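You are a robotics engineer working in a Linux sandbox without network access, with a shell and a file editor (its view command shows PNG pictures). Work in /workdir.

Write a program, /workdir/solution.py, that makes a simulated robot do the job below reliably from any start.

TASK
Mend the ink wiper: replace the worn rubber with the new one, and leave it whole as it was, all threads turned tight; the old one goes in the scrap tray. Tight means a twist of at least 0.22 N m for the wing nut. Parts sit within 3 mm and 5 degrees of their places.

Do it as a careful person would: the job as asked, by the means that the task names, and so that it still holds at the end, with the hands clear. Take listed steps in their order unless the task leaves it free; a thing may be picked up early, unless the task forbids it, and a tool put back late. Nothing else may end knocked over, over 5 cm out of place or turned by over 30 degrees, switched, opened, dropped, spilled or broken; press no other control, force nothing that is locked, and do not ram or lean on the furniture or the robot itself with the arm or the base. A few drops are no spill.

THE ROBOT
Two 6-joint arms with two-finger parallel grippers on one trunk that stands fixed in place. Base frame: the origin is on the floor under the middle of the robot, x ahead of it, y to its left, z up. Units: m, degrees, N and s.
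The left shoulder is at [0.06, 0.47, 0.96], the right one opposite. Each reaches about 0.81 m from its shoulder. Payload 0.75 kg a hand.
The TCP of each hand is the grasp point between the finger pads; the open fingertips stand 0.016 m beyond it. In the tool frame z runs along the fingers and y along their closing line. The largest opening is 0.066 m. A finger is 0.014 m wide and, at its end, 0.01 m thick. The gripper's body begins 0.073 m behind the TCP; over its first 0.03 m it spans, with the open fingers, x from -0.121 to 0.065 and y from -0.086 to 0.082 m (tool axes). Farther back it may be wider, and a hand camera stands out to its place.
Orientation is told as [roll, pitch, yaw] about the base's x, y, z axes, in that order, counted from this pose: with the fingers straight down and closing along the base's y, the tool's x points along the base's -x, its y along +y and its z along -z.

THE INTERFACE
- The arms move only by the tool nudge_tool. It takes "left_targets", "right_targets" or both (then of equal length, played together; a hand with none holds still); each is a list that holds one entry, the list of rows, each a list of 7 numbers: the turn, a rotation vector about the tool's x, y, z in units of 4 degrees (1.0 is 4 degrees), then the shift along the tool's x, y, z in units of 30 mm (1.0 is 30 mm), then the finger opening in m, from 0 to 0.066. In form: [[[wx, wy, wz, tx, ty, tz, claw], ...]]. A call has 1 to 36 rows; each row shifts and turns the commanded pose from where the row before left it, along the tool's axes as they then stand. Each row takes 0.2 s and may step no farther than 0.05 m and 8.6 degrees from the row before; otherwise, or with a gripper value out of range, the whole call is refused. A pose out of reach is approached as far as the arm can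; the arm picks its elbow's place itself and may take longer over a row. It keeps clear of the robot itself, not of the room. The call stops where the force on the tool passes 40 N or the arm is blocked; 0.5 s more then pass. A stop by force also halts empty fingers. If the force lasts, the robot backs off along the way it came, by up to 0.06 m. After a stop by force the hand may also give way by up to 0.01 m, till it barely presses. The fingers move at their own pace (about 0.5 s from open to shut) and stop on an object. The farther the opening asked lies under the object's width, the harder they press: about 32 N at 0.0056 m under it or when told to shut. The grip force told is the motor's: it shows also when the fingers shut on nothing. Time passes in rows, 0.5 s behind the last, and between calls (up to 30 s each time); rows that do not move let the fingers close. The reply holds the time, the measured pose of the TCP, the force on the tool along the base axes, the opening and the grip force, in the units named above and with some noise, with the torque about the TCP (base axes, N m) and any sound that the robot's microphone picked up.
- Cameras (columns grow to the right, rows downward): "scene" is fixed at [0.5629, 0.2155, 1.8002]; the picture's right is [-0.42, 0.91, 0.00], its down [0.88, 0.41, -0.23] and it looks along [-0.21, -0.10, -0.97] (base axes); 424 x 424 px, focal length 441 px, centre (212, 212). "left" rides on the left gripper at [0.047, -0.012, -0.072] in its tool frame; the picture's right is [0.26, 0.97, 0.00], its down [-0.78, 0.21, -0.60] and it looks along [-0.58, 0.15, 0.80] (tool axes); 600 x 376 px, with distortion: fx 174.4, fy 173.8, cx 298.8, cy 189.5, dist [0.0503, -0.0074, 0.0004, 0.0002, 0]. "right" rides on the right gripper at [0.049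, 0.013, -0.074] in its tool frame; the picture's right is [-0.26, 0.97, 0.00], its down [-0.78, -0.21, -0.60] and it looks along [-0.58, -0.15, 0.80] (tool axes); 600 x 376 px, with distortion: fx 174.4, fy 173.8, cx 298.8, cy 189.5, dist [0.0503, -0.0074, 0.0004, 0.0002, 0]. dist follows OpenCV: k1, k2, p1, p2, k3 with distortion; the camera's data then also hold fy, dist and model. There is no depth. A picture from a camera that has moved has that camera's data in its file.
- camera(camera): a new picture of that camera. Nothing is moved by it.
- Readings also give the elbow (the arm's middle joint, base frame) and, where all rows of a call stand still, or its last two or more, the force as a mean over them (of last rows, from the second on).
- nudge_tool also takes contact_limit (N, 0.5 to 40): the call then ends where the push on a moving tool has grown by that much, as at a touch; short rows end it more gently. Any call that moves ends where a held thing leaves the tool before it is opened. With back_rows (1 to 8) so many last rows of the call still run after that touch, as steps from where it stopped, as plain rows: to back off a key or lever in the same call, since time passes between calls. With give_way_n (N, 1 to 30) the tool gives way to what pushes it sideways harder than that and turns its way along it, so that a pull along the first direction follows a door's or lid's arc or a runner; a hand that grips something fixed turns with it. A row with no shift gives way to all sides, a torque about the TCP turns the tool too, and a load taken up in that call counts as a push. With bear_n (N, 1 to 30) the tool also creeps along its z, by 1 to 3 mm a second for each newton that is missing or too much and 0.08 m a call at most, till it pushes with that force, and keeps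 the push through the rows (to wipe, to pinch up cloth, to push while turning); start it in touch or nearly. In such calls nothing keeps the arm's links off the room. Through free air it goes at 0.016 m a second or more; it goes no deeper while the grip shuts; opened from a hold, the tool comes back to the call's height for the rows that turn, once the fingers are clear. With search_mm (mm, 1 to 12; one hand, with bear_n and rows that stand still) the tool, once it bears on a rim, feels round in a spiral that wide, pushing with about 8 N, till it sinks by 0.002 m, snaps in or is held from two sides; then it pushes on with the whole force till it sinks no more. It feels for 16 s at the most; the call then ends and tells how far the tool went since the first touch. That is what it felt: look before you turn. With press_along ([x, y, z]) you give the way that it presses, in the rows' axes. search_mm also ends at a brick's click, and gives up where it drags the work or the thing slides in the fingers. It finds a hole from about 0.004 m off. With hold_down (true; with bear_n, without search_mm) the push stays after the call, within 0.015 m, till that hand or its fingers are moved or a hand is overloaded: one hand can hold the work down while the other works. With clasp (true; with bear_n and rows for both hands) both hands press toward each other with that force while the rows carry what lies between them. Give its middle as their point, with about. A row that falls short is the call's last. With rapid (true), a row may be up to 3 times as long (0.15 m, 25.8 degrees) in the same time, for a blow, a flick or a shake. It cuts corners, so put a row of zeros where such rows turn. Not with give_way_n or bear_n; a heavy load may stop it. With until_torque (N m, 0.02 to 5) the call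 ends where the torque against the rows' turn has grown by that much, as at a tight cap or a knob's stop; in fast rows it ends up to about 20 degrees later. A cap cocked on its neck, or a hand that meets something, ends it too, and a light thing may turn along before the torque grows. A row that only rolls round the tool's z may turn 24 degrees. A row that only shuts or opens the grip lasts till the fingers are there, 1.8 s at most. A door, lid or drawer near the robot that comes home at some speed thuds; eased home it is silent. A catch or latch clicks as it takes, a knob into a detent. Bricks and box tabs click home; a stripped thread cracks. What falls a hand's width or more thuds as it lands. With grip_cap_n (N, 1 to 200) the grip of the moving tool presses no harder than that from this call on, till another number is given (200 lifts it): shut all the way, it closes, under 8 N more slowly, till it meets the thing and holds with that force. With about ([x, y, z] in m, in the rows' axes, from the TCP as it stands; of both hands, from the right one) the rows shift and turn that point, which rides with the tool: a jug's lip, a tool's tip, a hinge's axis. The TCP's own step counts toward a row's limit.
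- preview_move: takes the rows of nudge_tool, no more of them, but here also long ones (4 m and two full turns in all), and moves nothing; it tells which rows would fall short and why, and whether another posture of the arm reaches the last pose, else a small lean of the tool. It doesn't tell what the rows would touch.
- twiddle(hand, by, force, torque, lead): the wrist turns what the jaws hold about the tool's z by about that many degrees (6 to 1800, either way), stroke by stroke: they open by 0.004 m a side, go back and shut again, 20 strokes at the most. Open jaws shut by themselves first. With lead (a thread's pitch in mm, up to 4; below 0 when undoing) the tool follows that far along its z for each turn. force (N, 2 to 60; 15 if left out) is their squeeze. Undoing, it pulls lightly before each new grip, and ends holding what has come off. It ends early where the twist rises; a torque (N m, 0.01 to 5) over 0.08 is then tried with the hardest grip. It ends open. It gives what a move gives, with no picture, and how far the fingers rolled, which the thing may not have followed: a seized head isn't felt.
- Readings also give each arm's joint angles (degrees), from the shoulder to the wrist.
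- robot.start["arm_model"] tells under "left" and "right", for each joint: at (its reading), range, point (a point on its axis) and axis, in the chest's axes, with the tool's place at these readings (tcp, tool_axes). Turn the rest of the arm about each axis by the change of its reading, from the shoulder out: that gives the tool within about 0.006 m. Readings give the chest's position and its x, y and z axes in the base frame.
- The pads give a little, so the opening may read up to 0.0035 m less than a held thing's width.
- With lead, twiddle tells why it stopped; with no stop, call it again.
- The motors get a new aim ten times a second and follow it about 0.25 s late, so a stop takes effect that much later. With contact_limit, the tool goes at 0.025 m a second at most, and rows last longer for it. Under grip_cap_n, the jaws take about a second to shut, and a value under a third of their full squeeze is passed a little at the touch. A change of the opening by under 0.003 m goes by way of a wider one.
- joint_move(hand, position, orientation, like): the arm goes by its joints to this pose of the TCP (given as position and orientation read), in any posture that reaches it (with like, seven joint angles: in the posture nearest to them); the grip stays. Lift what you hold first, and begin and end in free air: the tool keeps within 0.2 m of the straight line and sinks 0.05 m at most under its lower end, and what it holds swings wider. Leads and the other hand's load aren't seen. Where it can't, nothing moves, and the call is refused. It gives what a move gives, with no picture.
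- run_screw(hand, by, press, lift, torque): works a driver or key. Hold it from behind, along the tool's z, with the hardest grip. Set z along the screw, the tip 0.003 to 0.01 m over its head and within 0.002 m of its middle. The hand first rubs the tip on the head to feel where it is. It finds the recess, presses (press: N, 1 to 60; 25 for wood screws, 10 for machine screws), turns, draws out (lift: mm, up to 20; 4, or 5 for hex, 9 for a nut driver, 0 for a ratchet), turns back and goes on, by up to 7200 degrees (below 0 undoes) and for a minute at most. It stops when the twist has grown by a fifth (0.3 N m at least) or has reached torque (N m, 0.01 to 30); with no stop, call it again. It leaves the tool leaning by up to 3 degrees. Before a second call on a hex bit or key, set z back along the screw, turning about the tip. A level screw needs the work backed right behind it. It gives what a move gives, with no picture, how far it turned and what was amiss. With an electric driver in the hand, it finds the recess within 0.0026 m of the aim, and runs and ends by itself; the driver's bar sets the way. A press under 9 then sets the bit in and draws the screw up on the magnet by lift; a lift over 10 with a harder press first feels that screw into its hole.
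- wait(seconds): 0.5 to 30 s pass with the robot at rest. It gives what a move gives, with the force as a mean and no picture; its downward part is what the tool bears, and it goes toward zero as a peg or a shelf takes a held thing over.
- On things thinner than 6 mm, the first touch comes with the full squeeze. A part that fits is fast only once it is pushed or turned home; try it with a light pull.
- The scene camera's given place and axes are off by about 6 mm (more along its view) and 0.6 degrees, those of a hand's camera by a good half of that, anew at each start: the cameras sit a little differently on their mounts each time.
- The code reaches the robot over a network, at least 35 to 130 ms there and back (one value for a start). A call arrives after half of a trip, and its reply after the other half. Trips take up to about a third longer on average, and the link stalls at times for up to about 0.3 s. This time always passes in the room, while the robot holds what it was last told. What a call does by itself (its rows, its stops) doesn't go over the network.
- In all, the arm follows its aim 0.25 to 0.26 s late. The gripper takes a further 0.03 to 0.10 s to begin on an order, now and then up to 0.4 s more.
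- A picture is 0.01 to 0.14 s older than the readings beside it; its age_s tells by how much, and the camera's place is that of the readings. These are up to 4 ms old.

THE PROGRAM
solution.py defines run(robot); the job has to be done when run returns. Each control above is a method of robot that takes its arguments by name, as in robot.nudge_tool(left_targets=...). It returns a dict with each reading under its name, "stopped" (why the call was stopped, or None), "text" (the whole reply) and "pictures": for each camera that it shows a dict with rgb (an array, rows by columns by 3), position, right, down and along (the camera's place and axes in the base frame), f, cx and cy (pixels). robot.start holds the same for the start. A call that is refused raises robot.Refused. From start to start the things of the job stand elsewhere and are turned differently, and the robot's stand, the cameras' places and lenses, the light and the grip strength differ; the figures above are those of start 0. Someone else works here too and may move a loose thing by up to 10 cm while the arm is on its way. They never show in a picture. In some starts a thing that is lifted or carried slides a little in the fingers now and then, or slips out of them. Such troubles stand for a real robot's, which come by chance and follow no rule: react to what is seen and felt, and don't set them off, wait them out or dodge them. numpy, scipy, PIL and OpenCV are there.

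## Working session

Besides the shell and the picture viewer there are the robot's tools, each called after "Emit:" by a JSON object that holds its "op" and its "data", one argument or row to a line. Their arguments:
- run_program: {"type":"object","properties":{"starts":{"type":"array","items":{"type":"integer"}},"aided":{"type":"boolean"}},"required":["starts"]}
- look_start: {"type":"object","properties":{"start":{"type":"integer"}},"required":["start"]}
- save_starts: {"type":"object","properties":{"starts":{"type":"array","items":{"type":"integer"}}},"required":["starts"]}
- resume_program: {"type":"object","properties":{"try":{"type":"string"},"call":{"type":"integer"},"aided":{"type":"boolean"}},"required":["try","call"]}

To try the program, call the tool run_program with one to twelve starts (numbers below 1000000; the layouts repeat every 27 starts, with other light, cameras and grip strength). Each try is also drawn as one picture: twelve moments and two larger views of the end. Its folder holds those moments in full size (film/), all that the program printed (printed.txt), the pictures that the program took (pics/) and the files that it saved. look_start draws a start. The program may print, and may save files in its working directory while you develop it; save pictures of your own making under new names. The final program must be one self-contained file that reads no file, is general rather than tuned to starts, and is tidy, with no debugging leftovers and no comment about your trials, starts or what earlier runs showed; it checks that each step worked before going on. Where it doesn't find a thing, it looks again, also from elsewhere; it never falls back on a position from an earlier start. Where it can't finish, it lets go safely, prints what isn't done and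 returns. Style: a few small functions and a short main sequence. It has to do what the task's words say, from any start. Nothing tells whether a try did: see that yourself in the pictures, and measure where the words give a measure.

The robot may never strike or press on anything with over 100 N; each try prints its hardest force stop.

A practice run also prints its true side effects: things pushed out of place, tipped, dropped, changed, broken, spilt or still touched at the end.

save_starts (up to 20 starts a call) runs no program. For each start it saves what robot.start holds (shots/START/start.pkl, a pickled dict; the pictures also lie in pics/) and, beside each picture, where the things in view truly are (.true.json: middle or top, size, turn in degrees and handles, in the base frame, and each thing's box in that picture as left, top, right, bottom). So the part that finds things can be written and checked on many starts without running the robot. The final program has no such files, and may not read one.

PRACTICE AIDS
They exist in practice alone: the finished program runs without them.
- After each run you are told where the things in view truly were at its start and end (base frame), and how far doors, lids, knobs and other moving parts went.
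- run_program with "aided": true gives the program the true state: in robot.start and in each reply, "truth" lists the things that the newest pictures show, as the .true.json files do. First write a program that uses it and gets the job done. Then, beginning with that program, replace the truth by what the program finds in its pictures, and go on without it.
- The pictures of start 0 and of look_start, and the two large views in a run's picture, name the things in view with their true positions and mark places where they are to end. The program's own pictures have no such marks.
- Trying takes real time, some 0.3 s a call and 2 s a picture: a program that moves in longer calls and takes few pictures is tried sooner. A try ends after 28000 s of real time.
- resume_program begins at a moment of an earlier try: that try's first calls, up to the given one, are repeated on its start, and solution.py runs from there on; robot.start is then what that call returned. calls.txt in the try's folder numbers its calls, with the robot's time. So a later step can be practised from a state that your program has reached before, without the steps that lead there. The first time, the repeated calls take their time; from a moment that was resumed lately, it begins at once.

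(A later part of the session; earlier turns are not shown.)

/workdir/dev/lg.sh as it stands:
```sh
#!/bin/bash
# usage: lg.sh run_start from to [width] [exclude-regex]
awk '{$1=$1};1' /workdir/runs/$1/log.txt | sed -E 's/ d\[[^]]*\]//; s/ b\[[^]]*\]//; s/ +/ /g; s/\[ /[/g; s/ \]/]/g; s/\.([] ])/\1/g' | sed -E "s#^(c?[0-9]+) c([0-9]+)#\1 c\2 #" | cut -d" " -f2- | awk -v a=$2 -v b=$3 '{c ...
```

Emit:
{"op": "run_program", "data": {
  "starts": [275,279,288,302,304,306,315,319,329,333,331,318],
  "aided": true
}}

```text
start 275: the program ran to its end; ended at 2654 s after 2258 calls; force stops 11, the hardest at 40 N; side effects: none; picture: runs/036_start275/film.png
truly, at the start (base frame, m): wiper handle middle [0.568, 0.133, 0.767], turned -88.0 degrees; new rubber middle [0.444, 0.167, 0.754], turned 103.0 degrees; clamp bar middle [0.545, 0.132, 0.772], turned -88.0 degrees; wing nut middle [0.543, 0.187, 0.785], turned -88.0 degrees; wing nut middle [0.547, 0.078, 0.785], turned -88.0 degrees; worn rubber middle [0.533, 0.132, 0.764], turned -88.0 degrees; tray top [0.515, -0.12, 0.754], turned -95.0 degrees; scrap tray middle [0.515, -0.12, 0.765], turned -95.0 degrees; spares board middle [0.487, 0.402, 0.759], turned -93.0 degrees
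truly, at the end (base frame, m): wiper handle middle [0.572, 0.042, 0.767], turned -77.0 degrees; new rubber middle [0.538, 0.035, 0.764], turned -77.0 degrees; clamp bar middle [0.549, 0.037, 0.772], turned -77.0 degrees; wing nut middle [0.537, 0.091, 0.785], turned 119.0 degrees; wing nut middle [0.561, -0.016, 0.785], turned -176.0 degrees; worn rubber middle [0.52, -0.115, 0.758], turned -5.0 degrees; tray top [0.515, -0.12, 0.754], turned -95.0 degrees; cardboard sheet middle [0.475, -0.44, 0.752], turned -90.0 degrees; spares board middle [0.487, 0.402, 0.759], turned -93.0 degrees; bottle cap middle [0.654, -0.453, 0.89], turned -162.0 degrees; masking tape wad middle [0.594, -0.479, 0.759], turned -138.0 degrees; cardboard disc middle [0.583, -0.41, 0.751], turned -90.0 degrees
the force on the tool passed its limit at 40 N (the readings are from after the stop); the commanded pose is now the measured one
Beginning again: the left arm was stopped: stopped in row 4 (left hand): the force on the tool passed its limit at 40 N (the readings are from after the stop); the commanded pose is now the measured one
Beginning again: the left arm was stopped: stopped in row 5 (left hand): the force on the tool passed its limit at 40 N (the readings are from after the stop); the commanded pose is now the measured one
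Beginning again: the wing nut met something on its way down
Beginning again: the wing nut met something on its way down
Beginning again: the wiper is not back in its place
Beginning again: something holds the left hand back
Beginning again: the left arm was stopped: stopped in row 1 (left hand): the force on the tool passed its limit at 40 N (the readings are from after the stop); the commanded pose is now the measured one
Beginning again: something holds the left hand back
Beginning again: the left arm was stopped: stopped in row 1 (left hand): the arm was blocked; the commanded pose is now the measured one
Beginning again: the left arm was stopped: stopped in row 1 (left hand): the force on the tool passed its limit at 40 N (the readings are from after the stop); the commanded pose is now the measured one
Beginning again: something holds the left hand back
Beginning again: something holds the left hand back
Beginning again: the left arm was stopped: stopped in row 1 (left hand): the force on the tool passed its limit at 40 N (the readings are from after the stop); the commanded pose is now the measured one
Beginning again: something holds the left hand back
Beginning again: the left arm was stopped: stopped in row 1 (left hand): the force on the tool passed its limit at 40 N (the readings are from after the stop); the commanded pose is now the measured one
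Beginning again: the left arm was stopped: stopped in row 1 (left hand): the force on the tool passed its limit at 40 N (the readings are from after the stop); the commanded pose is now the measured one
Beginning again: something holds the left hand back
Beginning again: the left arm was stopped: stopped in row 2 (left hand): the force on the tool passed its limit at 40 N (the readings are from after the stop); the commanded pose is now the measured one
Stopped: the work on the wiper keeps failing. Not done: put_back wiper
While withdrawing: something holds the left hand back

start 279: the program ran to its end; ended at 1841 s after 1566 calls; force stops 0; side effects: none; picture: runs/036_start279/film.png
truly, at the start (base frame, m): wiper handle middle [0.522, 0.055, 0.767], turned -130.0 degrees; new rubber middle [0.591, 0.28, 0.768], turned 166.0 degrees; clamp bar middle [0.503, 0.07, 0.772], turned -130.0 degrees; wing nut middle [0.539, 0.113, 0.785], turned -130.0 degrees; wing nut middle [0.468, 0.028, 0.785], turned -130.0 degrees; worn rubber middle [0.495, 0.077, 0.764], turned -130.0 degrees; tray top [0.578, -0.169, 0.754], turned -104.0 degrees; spares board middle [0.551, 0.331, 0.759], turned -87.0 degrees; scrap tray middle [0.578, -0.169, 0.765], turned -104.0 degrees
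truly, at the end (base frame, m): wiper handle middle [0.524, 0.052, 0.767], turned -127.0 degrees; new rubber middle [0.496, 0.073, 0.764], turned -127.0 degrees; clamp bar middle [0.505, 0.066, 0.772], turned -127.0 degrees; wing nut middle [0.538, 0.11, 0.785], turned 42.0 degrees; wing nut middle [0.472, 0.022, 0.785], turned -150.0 degrees; worn rubber middle [0.579, -0.174, 0.758], turned 165.0 degrees; tray top [0.577, -0.169, 0.754], turned -104.0 degrees; cardboard sheet middle [0.525, -0.49, 0.752], turned -90.0 degrees; masking tape wad middle [0.582, -0.465, 0.758], turned -115.0 degrees; spares board middle [0.551, 0.331, 0.759], turned -87.0 degrees
The wiper is mended.

start 288: the program ran to its end; ended at 1446 s after 1278 calls; force stops 0; side effects: none; picture: runs/036_start288/film.png
truly, at the start (base frame, m): wiper handle middle [0.426, -0.118, 0.767], turned -103.0 degrees; new rubber middle [0.371, 0.15, 0.769], turned -117.0 degrees; clamp bar middle [0.403, -0.113, 0.772], turned -103.0 degrees; wing nut middle [0.415, -0.059, 0.785], turned -103.0 degrees; wing nut middle [0.391, -0.166, 0.785], turned -103.0 degrees; worn rubber middle [0.392, -0.11, 0.764], turned -103.0 degrees; tray top [0.399, -0.327, 0.754], turned -73.0 degrees; spares board middle [0.404, 0.185, 0.759], turned -96.0 degrees; scrap tray middle [0.399, -0.327, 0.765], turned -73.0 degrees; rubber band middle [0.459, -0.481, 0.751], turned -90.0 degrees; jar lid middle [0.564, -0.526, 0.813], turned -90.0 degrees; foam offcut middle [0.635, 0.194, 0.752]; rubber band middle [0.489, -0.55, 0.755], turned -90.0 degrees; rubber band middle [0.488, -0.549, 0.751], turned -90.0 degrees; rubber band middle [0.482, -0.551, 0.752], turned -90.0 degrees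; rubber band middle [0.48, -0.555, 0.754], turned -90.0 degrees
truly, at the end (base frame, m): wiper handle middle [0.424, -0.118, 0.767], turned -105.0 degrees; new rubber middle [0.39, -0.108, 0.764], turned -105.0 degrees; clamp bar middle [0.401, -0.112, 0.772], turned -105.0 degrees; wing nut middle [0.416, -0.059, 0.785], turned 86.0 degrees; wing nut middle [0.387, -0.165, 0.785], turned 82.0 degrees; worn rubber middle [0.396, -0.329, 0.758], turned -163.0 degrees; tray top [0.399, -0.327, 0.754], turned -73.0 degrees; cardboard sheet middle [0.375, -0.64, 0.752], turned -90.0 degrees; masking tape wad middle [0.432, -0.615, 0.758], turned -115.0 degrees; rubber band middle [0.459, -0.481, 0.751], turned -90.0 degrees; bottle cap middle [0.554, -0.653, 0.89], turned -162.0 degrees; rubber band middle [0.48, -0.555, 0.754], turned -90.0 degrees; rubber band middle [0.482, -0.551, 0.752], turned -90.0 degrees; rubber band middle [0.489, -0.55, 0.755], turned -90.0 degrees; rubber band middle [0.488, -0.549, 0.751], turned -90.0 degrees; cardboard disc middle [0.483, -0.61, 0.751], turned -90.0 degrees
The wiper is mended.

start 302: the program ran to its end; ended at 1890 s after 1542 calls; force stops 0; side effects: none; picture: runs/036_start302/film.png
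truly, at the start (base frame, m): wiper handle middle [0.568, 0.133, 0.767], turned -88.0 degrees; new rubber middle [0.444, 0.166, 0.754], turned 103.0 degrees; clamp bar middle [0.545, 0.132, 0.772], turned -88.0 degrees; wing nut middle [0.543, 0.187, 0.785], turned -88.0 degrees; wing nut middle [0.547, 0.077, 0.785], turned -88.0 degrees; worn rubber middle [0.533, 0.132, 0.764], turned -88.0 degrees; tray top [0.515, -0.12, 0.754], turned -95.0 degrees; spares board middle [0.487, 0.402, 0.759], turned -93.0 degrees; scrap tray middle [0.515, -0.12, 0.765], turned -95.0 degrees
truly, at the end (base frame, m): wiper handle middle [0.568, 0.127, 0.767], turned -88.0 degrees; new rubber middle [0.532, 0.126, 0.764], turned -88.0 degrees; clamp bar middle [0.545, 0.126, 0.772], turned -88.0 degrees; wing nut middle [0.542, 0.181, 0.785], turned -128.0 degrees; wing nut middle [0.546, 0.071, 0.785], turned -138.0 degrees; worn rubber middle [0.516, -0.118, 0.758], turned -5.0 degrees; tray top [0.515, -0.12, 0.754], turned -95.0 degrees; cardboard sheet middle [0.475, -0.44, 0.752], turned -90.0 degrees; spares board middle [0.481, 0.407, 0.759], turned -94.0 degrees; bottle cap middle [0.654, -0.453, 0.89], turned -162.0 degrees; masking tape wad middle [0.594, -0.479, 0.759], turned -138.0 degrees
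Beginning again: there is no way to move the worn rubber
Beginning again: the wing nut is not where it was
The wiper is mended.

start 304: the program ran to its end; ended at 1744 s after 1592 calls; force stops 0; side effects: none; picture: runs/036_start304/film.png
truly, at the start (base frame, m): wiper handle middle [0.503, 0.075, 0.767], turned -103.0 degrees; new rubber middle [0.51, 0.34, 0.77], turned 22.0 degrees; clamp bar middle [0.48, 0.08, 0.772], turned -103.0 degrees; wing nut middle [0.492, 0.134, 0.785], turned -103.0 degrees; wing nut middle [0.467, 0.027, 0.785], turned -103.0 degrees; worn rubber middle [0.468, 0.083, 0.764], turned -103.0 degrees; tray top [0.59, -0.094, 0.754], turned -89.0 degrees; scrap tray middle [0.59, -0.094, 0.765], turned -89.0 degrees; spares board middle [0.549, 0.382, 0.759], turned -107.0 degrees; rubber band middle [0.609, -0.281, 0.751], turned -90.0 degrees
truly, at the end (base frame, m): wiper handle middle [0.497, 0.071, 0.767], turned -104.0 degrees; new rubber middle [0.463, 0.079, 0.764], turned -104.0 degrees; clamp bar middle [0.474, 0.076, 0.772], turned -104.0 degrees; wing nut middle [0.487, 0.13, 0.785], turned 76.0 degrees; wing nut middle [0.461, 0.023, 0.785], turned 145.0 degrees; worn rubber middle [0.589, -0.095, 0.758], turned -173.0 degrees; tray top [0.59, -0.094, 0.754], turned -89.0 degrees; cardboard sheet middle [0.525, -0.44, 0.752], turned -90.0 degrees; spares board middle [0.549, 0.382, 0.759], turned -107.0 degrees; masking tape wad middle [0.582, -0.415, 0.758], turned -115.0 degrees
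Beginning again: the wing nut is not where it was
Beginning again: the wing nut met something on its way down
Beginning again: the wing nut met something on its way down
Beginning again: the wing nut met something on its way down
Beginning again: the wing nut met something on its way down
Beginning again: the wing nut met something on its way down
Beginning again: the wing nut met something on its way down
Beginning again: the wing nut met something on its way down
Beginning again: the wing nut met something on its way down
Beginning again: the wing nut met something on its way down
The wiper is mended.

start 306: the program ran to its end; ended at 188 s after 189 calls; force stops 14, the hardest at 40 N; side effects: none; picture: runs/036_start306/film.png
truly, at the start (base frame, m): wiper handle middle [0.522, 0.055, 0.767], turned -130.0 degrees; new rubber middle [0.591, 0.28, 0.768], turned 166.0 degrees; clamp bar middle [0.503, 0.07, 0.772], turned -130.0 degrees; wing nut middle [0.539, 0.113, 0.785], turned -130.0 degrees; wing nut middle [0.468, 0.028, 0.785], turned -130.0 degrees; worn rubber middle [0.495, 0.077, 0.764], turned -130.0 degrees; tray top [0.578, -0.169, 0.754], turned -104.0 degrees; scrap tray middle [0.578, -0.169, 0.765], turned -104.0 degrees; rubber band middle [0.609, -0.331, 0.751], turned -90.0 degrees; spares board middle [0.551, 0.331, 0.759], turned -87.0 degrees
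truly, at the end (base frame, m): wiper handle middle [0.519, 0.061, 0.767], turned -130.0 degrees; new rubber middle [0.591, 0.28, 0.768], turned 166.0 degrees; clamp bar middle [0.501, 0.076, 0.772], turned -130.0 degrees; wing nut middle [0.537, 0.118, 0.785], turned -130.0 degrees; wing nut middle [0.466, 0.034, 0.785], turned -130.0 degrees; worn rubber middle [0.493, 0.083, 0.764], turned -130.0 degrees; tray top [0.578, -0.169, 0.754], turned -104.0 degrees; cardboard sheet middle [0.525, -0.49, 0.752], turned -90.0 degrees; masking tape wad middle [0.582, -0.465, 0.758], turned -115.0 degrees; spares board middle [0.551, 0.331, 0.759], turned -87.0 degrees
ured one
Beginning again: the right arm was stopped: stopped in row 1 (right hand): the force on the tool passed its limit at 40 N (the readings are from after the stop); the commanded pose is now the measured one
Beginning again: the right arm was stopped: stopped in row 1 (right hand): the force on the tool passed its limit at 40 N (the readings are from after the stop); the commanded pose is now the measured one
Beginning again: the right arm was stopped: stopped in row 1 (right hand): the force on the tool passed its limit at 40 N (the readings are from after the stop); the commanded pose is now the measured one
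Beginning again: the right arm was stopped: stopped in row 1 (right hand): the force on the tool passed its limit at 40 N (the readings are from after the stop); the commanded pose is now the measured one
Beginning again: the right arm was stopped: stopped in row 1 (right hand): the force on the tool passed its limit at 40 N (the readings are from after the stop); the commanded pose is now the measured one
Beginning again: the right arm was stopped: stopped in row 1 (right hand): the force on the tool passed its limit at 40 N (the readings are from after the stop); the commanded pose is now the measured one
Beginning again: the right arm was stopped: stopped in row 1 (right hand): the force on the tool passed its limit at 40 N (the readings are from after the stop); the commanded pose is now the measured one
Beginning again: the right arm was stopped: stopped in row 1 (right hand): the force on the tool passed its limit at 40 N (the readings are from after the stop); the commanded pose is now the measured one
Beginning again: the right arm was stopped: stopped in row 1 (right hand): the force on the tool passed its limit at 40 N (the readings are from after the stop); the commanded pose is now the measured one
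Beginning again: the right arm was stopped: stopped in row 1 (right hand): the force on the tool passed its limit at 40 N (the readings are from after the stop); the commanded pose is now the measured one
Stopped: the work on the wing nut keeps failing. Not done: put_by wing nut, put_by wing nut, put_by clamp bar, remove worn rubber, fit new rubber, fit clamp bar, fasten wing nut, fasten wing nut, throw_out worn rubber, put_back wiper
While withdrawing: the right arm was stopped: stopped in row 1 (right hand): the force on the tool passed its limit at 40 N (the readings are from after the stop); the commanded pose is now the measured one

start 315: the program ran to its end; ended at 2167 s after 2044 calls; force stops 0; side effects: none; picture: runs/036_start315/film.png
truly, at the start (base frame, m): wiper handle middle [0.426, -0.118, 0.767], turned -103.0 degrees; new rubber middle [0.372, 0.15, 0.769], turned -117.0 degrees; clamp bar middle [0.403, -0.113, 0.772], turned -103.0 degrees; wing nut middle [0.415, -0.059, 0.785], turned -103.0 degrees; wing nut middle [0.391, -0.166, 0.785], turned -103.0 degrees; worn rubber middle [0.392, -0.11, 0.764], turned -103.0 degrees; tray top [0.399, -0.327, 0.754], turned -73.0 degrees; spares board middle [0.404, 0.185, 0.759], turned -96.0 degrees; scrap tray middle [0.399, -0.327, 0.765], turned -73.0 degrees; foam offcut middle [0.635, 0.194, 0.752]; rubber band middle [0.458, -0.481, 0.751], turned -90.0 degrees; flowered cloth middle [0.643, 0.261, 0.753]; cord offcut middle [0.511, -0.482, 0.752]; cloth scrap middle [0.526, 0.358, 0.751]; jar lid middle [0.564, -0.526, 0.813], turned -90.0 degrees
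truly, at the end (base frame, m): wiper handle middle [0.427, -0.112, 0.767], turned -100.0 degrees; new rubber middle [0.392, -0.106, 0.764], turned -100.0 degrees; clamp bar middle [0.403, -0.108, 0.772], turned -100.0 degrees; wing nut middle [0.413, -0.054, 0.785], turned 75.0 degrees; wing nut middle [0.394, -0.162, 0.785], turned 79.0 degrees; worn rubber middle [0.397, -0.329, 0.758], turned -163.0 degrees; tray top [0.399, -0.327, 0.754], turned -73.0 degrees; cardboard sheet middle [0.375, -0.64, 0.752], turned -90.0 degrees; masking tape wad middle [0.432, -0.615, 0.758], turned -115.0 degrees; rubber band middle [0.458, -0.481, 0.751], turned -90.0 degrees; bottle cap middle [0.554, -0.653, 0.89], turned -162.0 degrees; rubber band middle [0.48, -0.555, 0.754], turned -90.0 degrees; rubber band middle [0.482, -0.551, 0.752], turned -90.0 degrees; rubber band middle [0.489, -0.55, 0.755], turned -90.0 degrees; rubber band middle [0.488, -0.549, 0.751], turned -90.0 degrees; scrap tray middle [0.399, -0.327, 0.765], turned -73.0 degrees
Beginning again: the new rubber does not go over the studs
Beginning again: the new rubber does not go over the studs
Beginning again: the new rubber does not go over the studs
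Beginning again: the new rubber does not go over the studs
Beginning again: the right arm was stopped: stopped in row 1 (right hand): the held thing left the tool; the commanded pose is now the measured one
The wiper is mended.

start 319: the program ran to its end; ended at 1951 s after 1808 calls; force stops 4, the hardest at 40 N; side effects: flower cloth was pushed out of place; picture: runs/036_start319/film.png
truly, at the start (base frame, m): wiper handle middle [0.464, 0.04, 0.767], turned -71.0 degrees; new rubber middle [0.511, 0.267, 0.765], turned 92.0 degrees; clamp bar middle [0.442, 0.033, 0.772], turned -71.0 degrees; wing nut middle [0.425, 0.085, 0.785], turned -71.0 degrees; wing nut middle [0.46, -0.019, 0.785], turned -71.0 degrees; worn rubber middle [0.431, 0.029, 0.764], turned -71.0 degrees; tray top [0.476, -0.223, 0.754], turned -115.0 degrees; spares board middle [0.441, 0.28, 0.759], turned -98.0 degrees; scrap tray middle [0.476, -0.223, 0.765], turned -115.0 degrees; foam offcut middle [0.685, 0.294, 0.752]; rubber band middle [0.508, -0.381, 0.751], turned -90.0 degrees; flowered cloth middle [0.693, 0.361, 0.753]; cloth scrap middle [0.576, 0.458, 0.751]; cord offcut middle [0.561, -0.382, 0.752]
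truly, at the end (base frame, m): wiper handle middle [0.5, -0.016, 0.767], turned -68.0 degrees; new rubber middle [0.468, -0.029, 0.764], turned -68.0 degrees; clamp bar middle [0.479, -0.024, 0.772], turned -68.0 degrees; wing nut middle [0.458, 0.026, 0.786], turned 132.0 degrees; wing nut middle [0.499, -0.076, 0.786], turned -91.0 degrees; worn rubber middle [0.474, -0.228, 0.758], turned -26.0 degrees; tray top [0.476, -0.223, 0.754], turned -115.0 degrees; cardboard sheet middle [0.425, -0.54, 0.752], turned -90.0 degrees; masking tape wad middle [0.482, -0.515, 0.758], turned -115.0 degrees; bottle cap middle [0.604, -0.553, 0.89], turned -162.0 degrees; cardboard disc middle [0.533, -0.51, 0.751], turned -90.0 degrees; rubber band middle [0.508, -0.381, 0.751], turned -90.0 degrees; rubber band middle [0.536, -0.563, 0.752], turned -90.0 degrees; masking tape wad middle [0.544, -0.579, 0.759], turned -138.0 degrees; spares board middle [0.441, 0.28, 0.759], turned -98.0 degrees; ink bottle middle [0.604, -0.553, 0.822], turned -162.0 degrees
Beginning again: the wiper is not back in its place
Beginning again: the wiper is not back in its place
Beginning again: something holds the left hand back
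Beginning again: something holds the left hand back
Beginning again: the left arm was stopped: stopped in row 1 (left hand): the force on the tool passed its limit at 40 N (the readings are from after the stop); the commanded pose is now the measured one
Beginning again: something holds the left hand back
Beginning again: the left arm was stopped: stopped in row 1 (left hand): the force on the tool passed its limit at 40 N (the readings are from after the stop); the commanded pose is now the measured one
Beginning again: something holds the left hand back
Beginning again: the left arm was stopped: stopped in row 1 (left hand): the force on the tool passed its limit at 40 N (the readings are from after the stop); the commanded pose is now the measured one
Beginning again: something holds the left hand back
Beginning again: the left arm was stopped: stopped in row 1 (left hand): the arm was blocked; the commanded pose is now the measured one
Beginning again: the left arm was stopped: stopped in row 1 (left hand): the force on the tool passed its limit at 40 N (the readings are from after the stop); the commanded pose is now the measured one
Beginning again: something holds the left hand back
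Beginning again: the wiper is not back in its place
Stopped: the work on the wiper keeps failing. Not done: put_back wiper

start 329: the program ran to its end; ended at 2196 s after 1730 calls; force stops 0; side effects: none; picture: runs/036_start329/film.png
truly, at the start (base frame, m): wiper handle middle [0.568, 0.133, 0.767], turned -88.0 degrees; new rubber middle [0.444, 0.167, 0.754], turned 103.0 degrees; clamp bar middle [0.545, 0.132, 0.772], turned -88.0 degrees; wing nut middle [0.543, 0.187, 0.785], turned -88.0 degrees; wing nut middle [0.547, 0.078, 0.785], turned -88.0 degrees; worn rubber middle [0.533, 0.132, 0.764], turned -88.0 degrees; tray top [0.515, -0.12, 0.754], turned -95.0 degrees; scrap tray middle [0.515, -0.12, 0.765], turned -95.0 degrees; spares board middle [0.487, 0.402, 0.759], turned -93.0 degrees; rubber band middle [0.559, -0.281, 0.751], turned -90.0 degrees; cord offcut middle [0.611, -0.282, 0.752]; rubber band middle [0.58, -0.355, 0.754], turned -90.0 degrees; rubber band middle [0.582, -0.351, 0.752], turned -90.0 degrees; rubber band middle [0.588, -0.349, 0.751], turned -90.0 degrees; rubber band middle [0.589, -0.35, 0.755], turned -90.0 degrees; jar lid middle [0.664, -0.326, 0.813], turned -90.0 degrees
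truly, at the end (base frame, m): wiper handle middle [0.559, 0.127, 0.767], turned -89.0 degrees; new rubber middle [0.524, 0.126, 0.764], turned -89.0 degrees; clamp bar middle [0.536, 0.126, 0.772], turned -89.0 degrees; wing nut middle [0.535, 0.181, 0.785], turned -142.0 degrees; wing nut middle [0.537, 0.071, 0.785], turned -150.0 degrees; worn rubber middle [0.519, -0.115, 0.758], turned 175.0 degrees; tray top [0.515, -0.12, 0.754], turned -95.0 degrees; cardboard sheet middle [0.475, -0.44, 0.752], turned -90.0 degrees; spares board middle [0.487, 0.402, 0.759], turned -93.0 degrees; masking tape wad middle [0.532, -0.415, 0.758], turned -115.0 degrees; masking tape wad middle [0.594, -0.479, 0.759], turned -138.0 degrees; cardboard disc middle [0.583, -0.41, 0.751], turned -90.0 degrees; rubber band middle [0.58, -0.355, 0.754], turned -90.0 degrees; rubber band middle [0.582, -0.351, 0.752], turned -90.0 degrees
Beginning again: the wing nut was not found
Beginning again: the wing nut was not found
Beginning again: the wing nut was not found
Beginning again: the wing nut was not found
Beginning again: the wing nut was not found
Beginning again: the wing nut was not found
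Beginning again: the wing nut was not found
Beginning again: the wing nut was not found
Beginning again: the wing nut was not found
The wiper is mended.

start 333: the program ran to its end; ended at 1768 s after 1558 calls; force stops 0; side effects: none; picture: runs/036_start333/film.png
truly, at the start (base frame, m): wiper handle middle [0.522, 0.055, 0.767], turned -130.0 degrees; new rubber middle [0.591, 0.28, 0.768], turned 166.0 degrees; clamp bar middle [0.503, 0.07, 0.772], turned -130.0 degrees; wing nut middle [0.539, 0.112, 0.785], turned -130.0 degrees; wing nut middle [0.468, 0.028, 0.785], turned -130.0 degrees; worn rubber middle [0.495, 0.077, 0.764], turned -130.0 degrees; tray top [0.578, -0.169, 0.754], turned -104.0 degrees; spares board middle [0.551, 0.331, 0.759], turned -87.0 degrees; scrap tray middle [0.578, -0.169, 0.765], turned -104.0 degrees
truly, at the end (base frame, m): wiper handle middle [0.517, 0.065, 0.767], turned -117.0 degrees; new rubber middle [0.486, 0.081, 0.764], turned -117.0 degrees; clamp bar middle [0.497, 0.076, 0.772], turned -117.0 degrees; wing nut middle [0.521, 0.125, 0.785], turned 54.0 degrees; wing nut middle [0.471, 0.027, 0.785], turned -141.0 degrees; worn rubber middle [0.577, -0.172, 0.758], turned 166.0 degrees; tray top [0.578, -0.169, 0.754], turned -104.0 degrees; cardboard sheet middle [0.525, -0.49, 0.752], turned -90.0 degrees; masking tape wad middle [0.582, -0.465, 0.758], turned -115.0 degrees; spares board middle [0.552, 0.331, 0.759], turned -87.0 degrees
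Beginning again: a wing nut is out of reach
The wiper is mended.

start 331: the program ran to its end; ended at 1679 s after 1478 calls; force stops 0; side effects: none; picture: runs/036_start331/film.png
truly, at the start (base frame, m): wiper handle middle [0.503, 0.075, 0.767], turned -103.0 degrees; new rubber middle [0.51, 0.34, 0.77], turned 22.0 degrees; clamp bar middle [0.48, 0.08, 0.772], turned -103.0 degrees; wing nut middle [0.492, 0.134, 0.785], turned -103.0 degrees; wing nut middle [0.467, 0.027, 0.785], turned -103.0 degrees; worn rubber middle [0.468, 0.083, 0.764], turned -103.0 degrees; tray top [0.59, -0.094, 0.754], turned -89.0 degrees; spares board middle [0.549, 0.382, 0.759], turned -107.0 degrees; scrap tray middle [0.59, -0.094, 0.765], turned -89.0 degrees; cloth scrap middle [0.676, 0.558, 0.751]; flowered cloth middle [0.793, 0.462, 0.753]; foam offcut middle [0.785, 0.394, 0.752]; rubber band middle [0.609, -0.281, 0.751], turned -90.0 degrees
truly, at the end (base frame, m): wiper handle middle [0.497, 0.079, 0.767], turned -101.0 degrees; new rubber middle [0.463, 0.087, 0.764], turned -102.0 degrees; clamp bar middle [0.474, 0.084, 0.772], turned -102.0 degrees; wing nut middle [0.485, 0.138, 0.785], turned 75.0 degrees; wing nut middle [0.463, 0.03, 0.785], turned 149.0 degrees; worn rubber middle [0.589, -0.095, 0.758], turned -174.0 degrees; tray top [0.59, -0.094, 0.754], turned -89.0 degrees; cardboard sheet middle [0.525, -0.44, 0.752], turned -90.0 degrees; spares board middle [0.549, 0.382, 0.759], turned -107.0 degrees
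The wiper is mended.

start 318: the program ran to its end; ended at 1509 s after 1296 calls; force stops 0; side effects: none; picture: runs/036_start318/film.png
truly, at the start (base frame, m): wiper handle middle [0.508, -0.063, 0.767], turned -104.0 degrees; new rubber middle [0.425, 0.225, 0.768], turned -117.0 degrees; clamp bar middle [0.485, -0.057, 0.772], turned -104.0 degrees; wing nut middle [0.498, -0.004, 0.785], turned -104.0 degrees; wing nut middle [0.472, -0.111, 0.785], turned -104.0 degrees; worn rubber middle [0.474, -0.055, 0.764], turned -104.0 degrees; tray top [0.462, -0.297, 0.754], turned -73.0 degrees; spares board middle [0.435, 0.205, 0.759], turned -83.0 degrees; scrap tray middle [0.462, -0.297, 0.765], turned -73.0 degrees; foam offcut middle [0.685, 0.194, 0.752]
truly, at the end (base frame, m): wiper handle middle [0.5, -0.059, 0.767], turned -102.0 degrees; new rubber middle [0.465, -0.053, 0.764], turned -102.0 degrees; clamp bar middle [0.477, -0.054, 0.772], turned -102.0 degrees; wing nut middle [0.488, 0.0, 0.785], turned 16.0 degrees; wing nut middle [0.466, -0.108, 0.785], turned 76.0 degrees; worn rubber middle [0.459, -0.293, 0.758], turned -162.0 degrees; tray top [0.462, -0.297, 0.754], turned -73.0 degrees; cardboard sheet middle [0.425, -0.64, 0.752], turned -90.0 degrees; masking tape wad middle [0.482, -0.615, 0.758], turned -115.0 degrees; rubber band middle [0.53, -0.555, 0.754], turned -90.0 degrees; rubber band middle [0.532, -0.551, 0.752], turned -90.0 degrees; rubber band middle [0.539, -0.55, 0.755], turned -90.0 degrees; bottle cap middle [0.604, -0.653, 0.89], turned -162.0 degrees; rubber band middle [0.538, -0.549, 0.751], turned -90.0 degrees; cardboard disc middle [0.533, -0.61, 0.751], turned -90.0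 degrees; rubber band middle [0.536, -0.663, 0.752], turned -90.0 degrees
The wiper is mended.
```

```bash
cd /workdir/dev; ./lg.sh 036_start306 0 110 190 | head -70
```

```text
c0  ===== true_up wiper
c0  survey
c5  update wiper [498 64 750 -129]
c5  update scrap tray [574 -176 750 -14] scrap[578 -169 765]y-104.0t0
c5  update new rubber [583.7 265.9 762 165] new[591 280 768]y166.0t15
c12  mount [0.6 0.8 4.4 0.1 0.4 -0.3] 0.93
c13  locate wiper [-11.6 -5.9 -0.7 -2.2 -1.4 -1.7] s0.96 n349 k2
c22  mount [-0.1 -0.9 -1.3 0.2 -0 0.3] 0.97
c23  locate wiper [-11.9 -8.3 2 1.3 1.1 4] s0.89 n394 k2
c23  survey wiper
c26  true_up -> [-7.8 -12.6 -0 -0.3 -2.6 1.7] [-4.3 -9.6 0.1 -0.1 1.7 -4] board [539.7 328 -87] spares[551 331 759]y-87.0t0 edge 0.431
c26  ===== put_by wing nut0
c26  survey
c27  wiper_leg right g1.1 [84.4 -8.9 0 0 0 40]
c27  examine wiper
c29  locate wiper [0.6 0.8 0.8 0.1 -0.1 -0.1] s0.95 n346 k2
c29  wiper_leg right g1.1 [84.4 -8.7 0 0 0 40]
c29  take right wiper g1.1
c33  locate wiper [1 2.5 2.4 1.8 -0.4 -0.3] s0.95 n207 k2
c35  locate wiper [0.1 -0.7 0.5 0 -0.1 0.2] s0.99 n187 k2
c46  creep 55.4>34.5 of 36.7 [0.3 0.4 0.3] tilt1.1
c47  creep 34.5>38.5 of 36.7 [-1.4 -0.6 0.2] tilt1.4
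c50  creep 39.0>34.5 of 36.7 [-0.1 -0 -0] tilt0.7
c52  closed w25.1 [15 -0.3 34.5]
c61  TROUBLE something holds the right hand back
c61  free_hands
c68  STOP stopped in row 1 (right hand): the force on the tool passed its limit at 40 N (the readings are from after the
c68  TROUBLE the right arm was stopped: stopped in row 1 (right hand): the force on the tool passed its limit at 40 N (the readings are from after the stop); the commanded pose is now the me
c68  free_hands
c74  STOP stopped in row 1 (right hand): the force on the tool passed its limit at 40 N (the readings are from after the
c74  TROUBLE the right arm was stopped: stopped in row 1 (right hand): the force on the tool passed its limit at 40 N (the readings are from after the stop); the commanded pose is now the me
c74  free_hands
c78  STOP stopped in row 1 (right hand): the force on the tool passed its limit at 40 N (the readings are from after the
c78  TROUBLE the right arm was stopped: stopped in row 1 (right hand): the force on the tool passed its limit at 40 N (the readings are from after the stop); the commanded pose is now the me
c78  free_hands
c82  STOP stopped in row 1 (right hand): the force on the tool passed its limit at 40 N (the readings are from after the
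c82  TROUBLE the right arm was stopped: stopped in row 1 (right hand): the force on the tool passed its limit at 40 N (the readings are from after the stop); the commanded pose is now the me
c82  free_hands
c89  STOP stopped in row 1 (right hand): the force on the tool passed its limit at 40 N (the readings are from after the
c89  TROUBLE the right arm was stopped: stopped in row 1 (right hand): the force on the tool passed its limit at 40 N (the readings are from after the stop); the commanded pose is now the me
c89  free_hands
c94  STOP stopped in row 1 (right hand): the force on the tool passed its limit at 40 N (the readings are from after the
c94  TROUBLE the right arm was stopped: stopped in row 1 (right hand): the force on the tool passed its limit at 40 N (the readings are from after the stop); the commanded pose is now the me
c94  free_hands
c100  STOP stopped in row 1 (right hand): the force on the tool passed its limit at 40 N (the readings are from after the
c100  TROUBLE the right arm was stopped: stopped in row 1 (right hand): the force on the tool passed its limit at 40 N (the readings are from after the stop); the commanded pose is now the m
c100  free_hands
c106  STOP stopped in row 1 (right hand): the force on the tool passed its limit at 40 N (the readings are from after the
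c106  TROUBLE the right arm was stopped: stopped in row 1 (right hand): the force on the tool passed its limit at 40 N (the readings are from after the stop); the commanded pose is now the m
c106  free_hands
```

```bash
cd /workdir/dev; grep -n "=====\|TROUBLE" /workdir/runs/036_start319/log.txt | cut -c1-150| head -60
```

```text
1:   0 c0    ===== true_up wiper
12:  39 c26   ===== put_by wing nut0
94: 295 c268  ===== put_by wing nut1
169: 538 c497  ===== put_by clamp bar
190: 599 c553  ===== remove worn rubber
215: 673 c620  ===== fit new rubber
247: 751 c696  ===== fit clamp bar
286: 834 c776  ===== fasten wing nut0
403:1235 c1136 ===== fasten wing nut1
555:1706 c1581 ===== throw_out worn rubber
563:1716 c1588 ===== put_back wiper
600:1853 c1701  TROUBLE something holds the left hand back
602:1858 c1707  TROUBLE something holds the left hand back
605:1859 c1709  TROUBLE the left arm was stopped: stopped in row 1 (left hand): the force on the tool passed its limit at 40 N (the readings are from 
607:1865 c1717  TROUBLE something holds the left hand back
610:1866 c1718  TROUBLE the left arm was stopped: stopped in row 1 (left hand): the force on the tool passed its limit at 40 N (the readings are from 
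612:1874 c1727  TROUBLE something holds the left hand back
615:1874 c1728  TROUBLE the left arm was stopped: stopped in row 1 (left hand): the force on the tool passed its limit at 40 N (the readings are from 
617:1881 c1736  TROUBLE something holds the left hand back
620:1883 c1739  TROUBLE the left arm was stopped: stopped in row 1 (left hand): the arm was blocked; the commanded pose is now the measured one
623:1891 c1749  TROUBLE the left arm was stopped: stopped in row 1 (left hand): the force on the tool passed its limit at 40 N (the readings are from 
626:1903 c1763  TROUBLE something holds the left hand back
```

```bash
cd /workdir/dev; cat an80.py; ./lg.sh 036_start319 1500 1712 170 "size_up|creep .* of 4[0-9]" | tail -62
```

```text
import pickle,sys,numpy as np
np.set_printoptions(suppress=True,precision=1,linewidth=200)
S=pickle.load(open(f'/workdir/runs/{sys.argv[1]}/sends.pkl','rb'))
for s in S:
    if int(sys.argv[2])<=s['call']<=int(sys.argv[3]): print(s['call'],s['by'],round((s['z']-.75)*1000,1),np.degrees(s['q']),np.degrees(s['command']-s['q']).round(1),s['F'],s['T'],s['held'])
c1538  creep 48.2>70.4 of 64.2 [-0.6 -0.8 -1.4] tilt0.9
c1538  tighten wing nut1
c1538  approach wing nut1 -1 90
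c1538  examine wing nut1
c1543  locate wiper [1 5.6 0.7 0.6 -0.8 -1] s0.95 n315 k2
c1545  locate wiper [0.8 -2.2 -0.4 0.6 0.3 0.9] s0.99 n248 k2
c1545  poise right wing nut1 -1 90
c1547  locate wiper [-0 -1 0.8 -1 0.1 0.3] s0.76 n313 k2
c1565  closed w3.0 [-0 0.4 23.9]
c1572  release lead 3.29 T 0.47 F [1.2, -2.9, 19.5] w 0.0035
c1580  creep 49.2>65.8 of 65.2 [0 0 -0.1] tilt0.1
c1581  ===== throw_out worn rubber
c1581  survey
c1584  examine scrap tray
c1586  locate scrap tray [1.6 2.1 -0.7 -0.6 0.5 0.1] s0.72 n278 k2 [479.3 -237.8 749.3 -23.1] scrap[476 -223 765]y-115.0t0
c1586  examine worn rubber
c1588  locate worn rubber [3 2.2 -1.9 -0.5 0.6 -0.1] s0.96 n188 k1 [483 -232.1 752.7 -24.4] worn[474 -228 758]y-26.0t0
c1588  locate scrap tray [-0.1 -0.1 -0.7 -0.5 0.5 -0.1] s0.66 n268 k2 [479.1 -237.8 749.3 -23.2] scrap[476 -223 765]y-115.0t0
c1588  relate -> False [237.2 70.3 3.6 1.2 0.7 53.3] true [238.8 76.3 8 52]t0
c1588  ===== put_back wiper
c1588  survey
c1591  wiper_leg left g0.0 [4.3 19.5 0 0 0 8]
c1591  examine wiper
c1593  locate wiper [-0.5 4.9 0.3 0.2 -0.5 -1] s0.92 n311 k2
c1593  wiper_leg left g1.1 [53 111.8 0 0 0 8]
c1593  take left wiper g1.1
c1597  locate wiper [-1.1 -4.9 -3.4 0.3 0 -1.2] s0.96 n203 k2
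c1599  locate wiper [-0.2 -1.3 -0.2 0.6 -0 -0.1] s0.98 n172 k2
c1610  creep 59.1>36.1 of 36.7 [0 -0.3 0.1] tilt0.2
c1612  closed w25.0 [-14.8 0.1 36.3]
c1620  regard [-0.1 -0.4 0.4 0.1 -0.2 0.1] s0.96 n98 k4 rel [0.6 0.6 13.6 0.6 -0.2 0.3] true
c1620  lay left
c1631  creep 54.1>36.6 of 22.7 TOUCH [-1.8 1.2 -0.1] tilt2.3
c1631  release lead -0.43 T 0.14 F [-7.0, 7.3, 3.8] w 0.0249
c1638  creep 36.8>52.2 of 52.8 [-0.5 0.6 0.2] tilt0.8
c1639  examine wiper
c1644  locate wiper [5.7 -0.7 -9 -1.4 -0.6 -0.1] s0.98 n354 k2
c1644  free_hands
c1648  survey
c1651  wiper_leg left g1.1 [-12.7 -6.1 0 0 0 0]
c1651  examine wiper
c1653  locate wiper [0.5 -1.7 -1.7 -0.5 0.1 0.1] s0.97 n351 k2
c1653  examine wiper
c1655  locate wiper [-4.4 8.4 10.5 1.4 0.6 -0.1] s0.96 n289 k2
c1655  free_hands
c1659  survey
c1663  wiper_leg left g1.1 [-12.7 -6.1 0 0 0 0]
c1663  examine wiper
c1665  locate wiper [2.8 -4.9 -5.5 -0.6 -0.4 0.1] s0.96 n347 k2
c1665  wiper_leg left g1.1 [-12.8 -6.1 0 0 0 0]
c1665  take left wiper g1.1
c1669  locate wiper [-2.5 -0.7 0.1 -0.3 0.3 -0.2] s0.97 n225 k2
c1671  locate wiper [-0.5 -0.8 0.1 0.3 0 -0.1] s0.97 n188 k2
c1684  creep 61.5>34.8 of 36.7 [1.2 -0.1 0.1] tilt0.5
c1692  closed w25.1 [-14.6 0.2 36.2]
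c1701  TROUBLE something holds the left hand back
c1701  free_hands
c1707  TROUBLE something holds the left hand back
c1707  free_hands
c1709  STOP stopped in row 1 (left hand): the force on the tool passed its limit at 40 N (the readings are from after the
c1709  TROUBLE the left arm was stopped: stopped in row 1 (left hand): the force on the tool passed its limit at 40 N (the readings are from after the stop); the commande
c1709  free_hands
```

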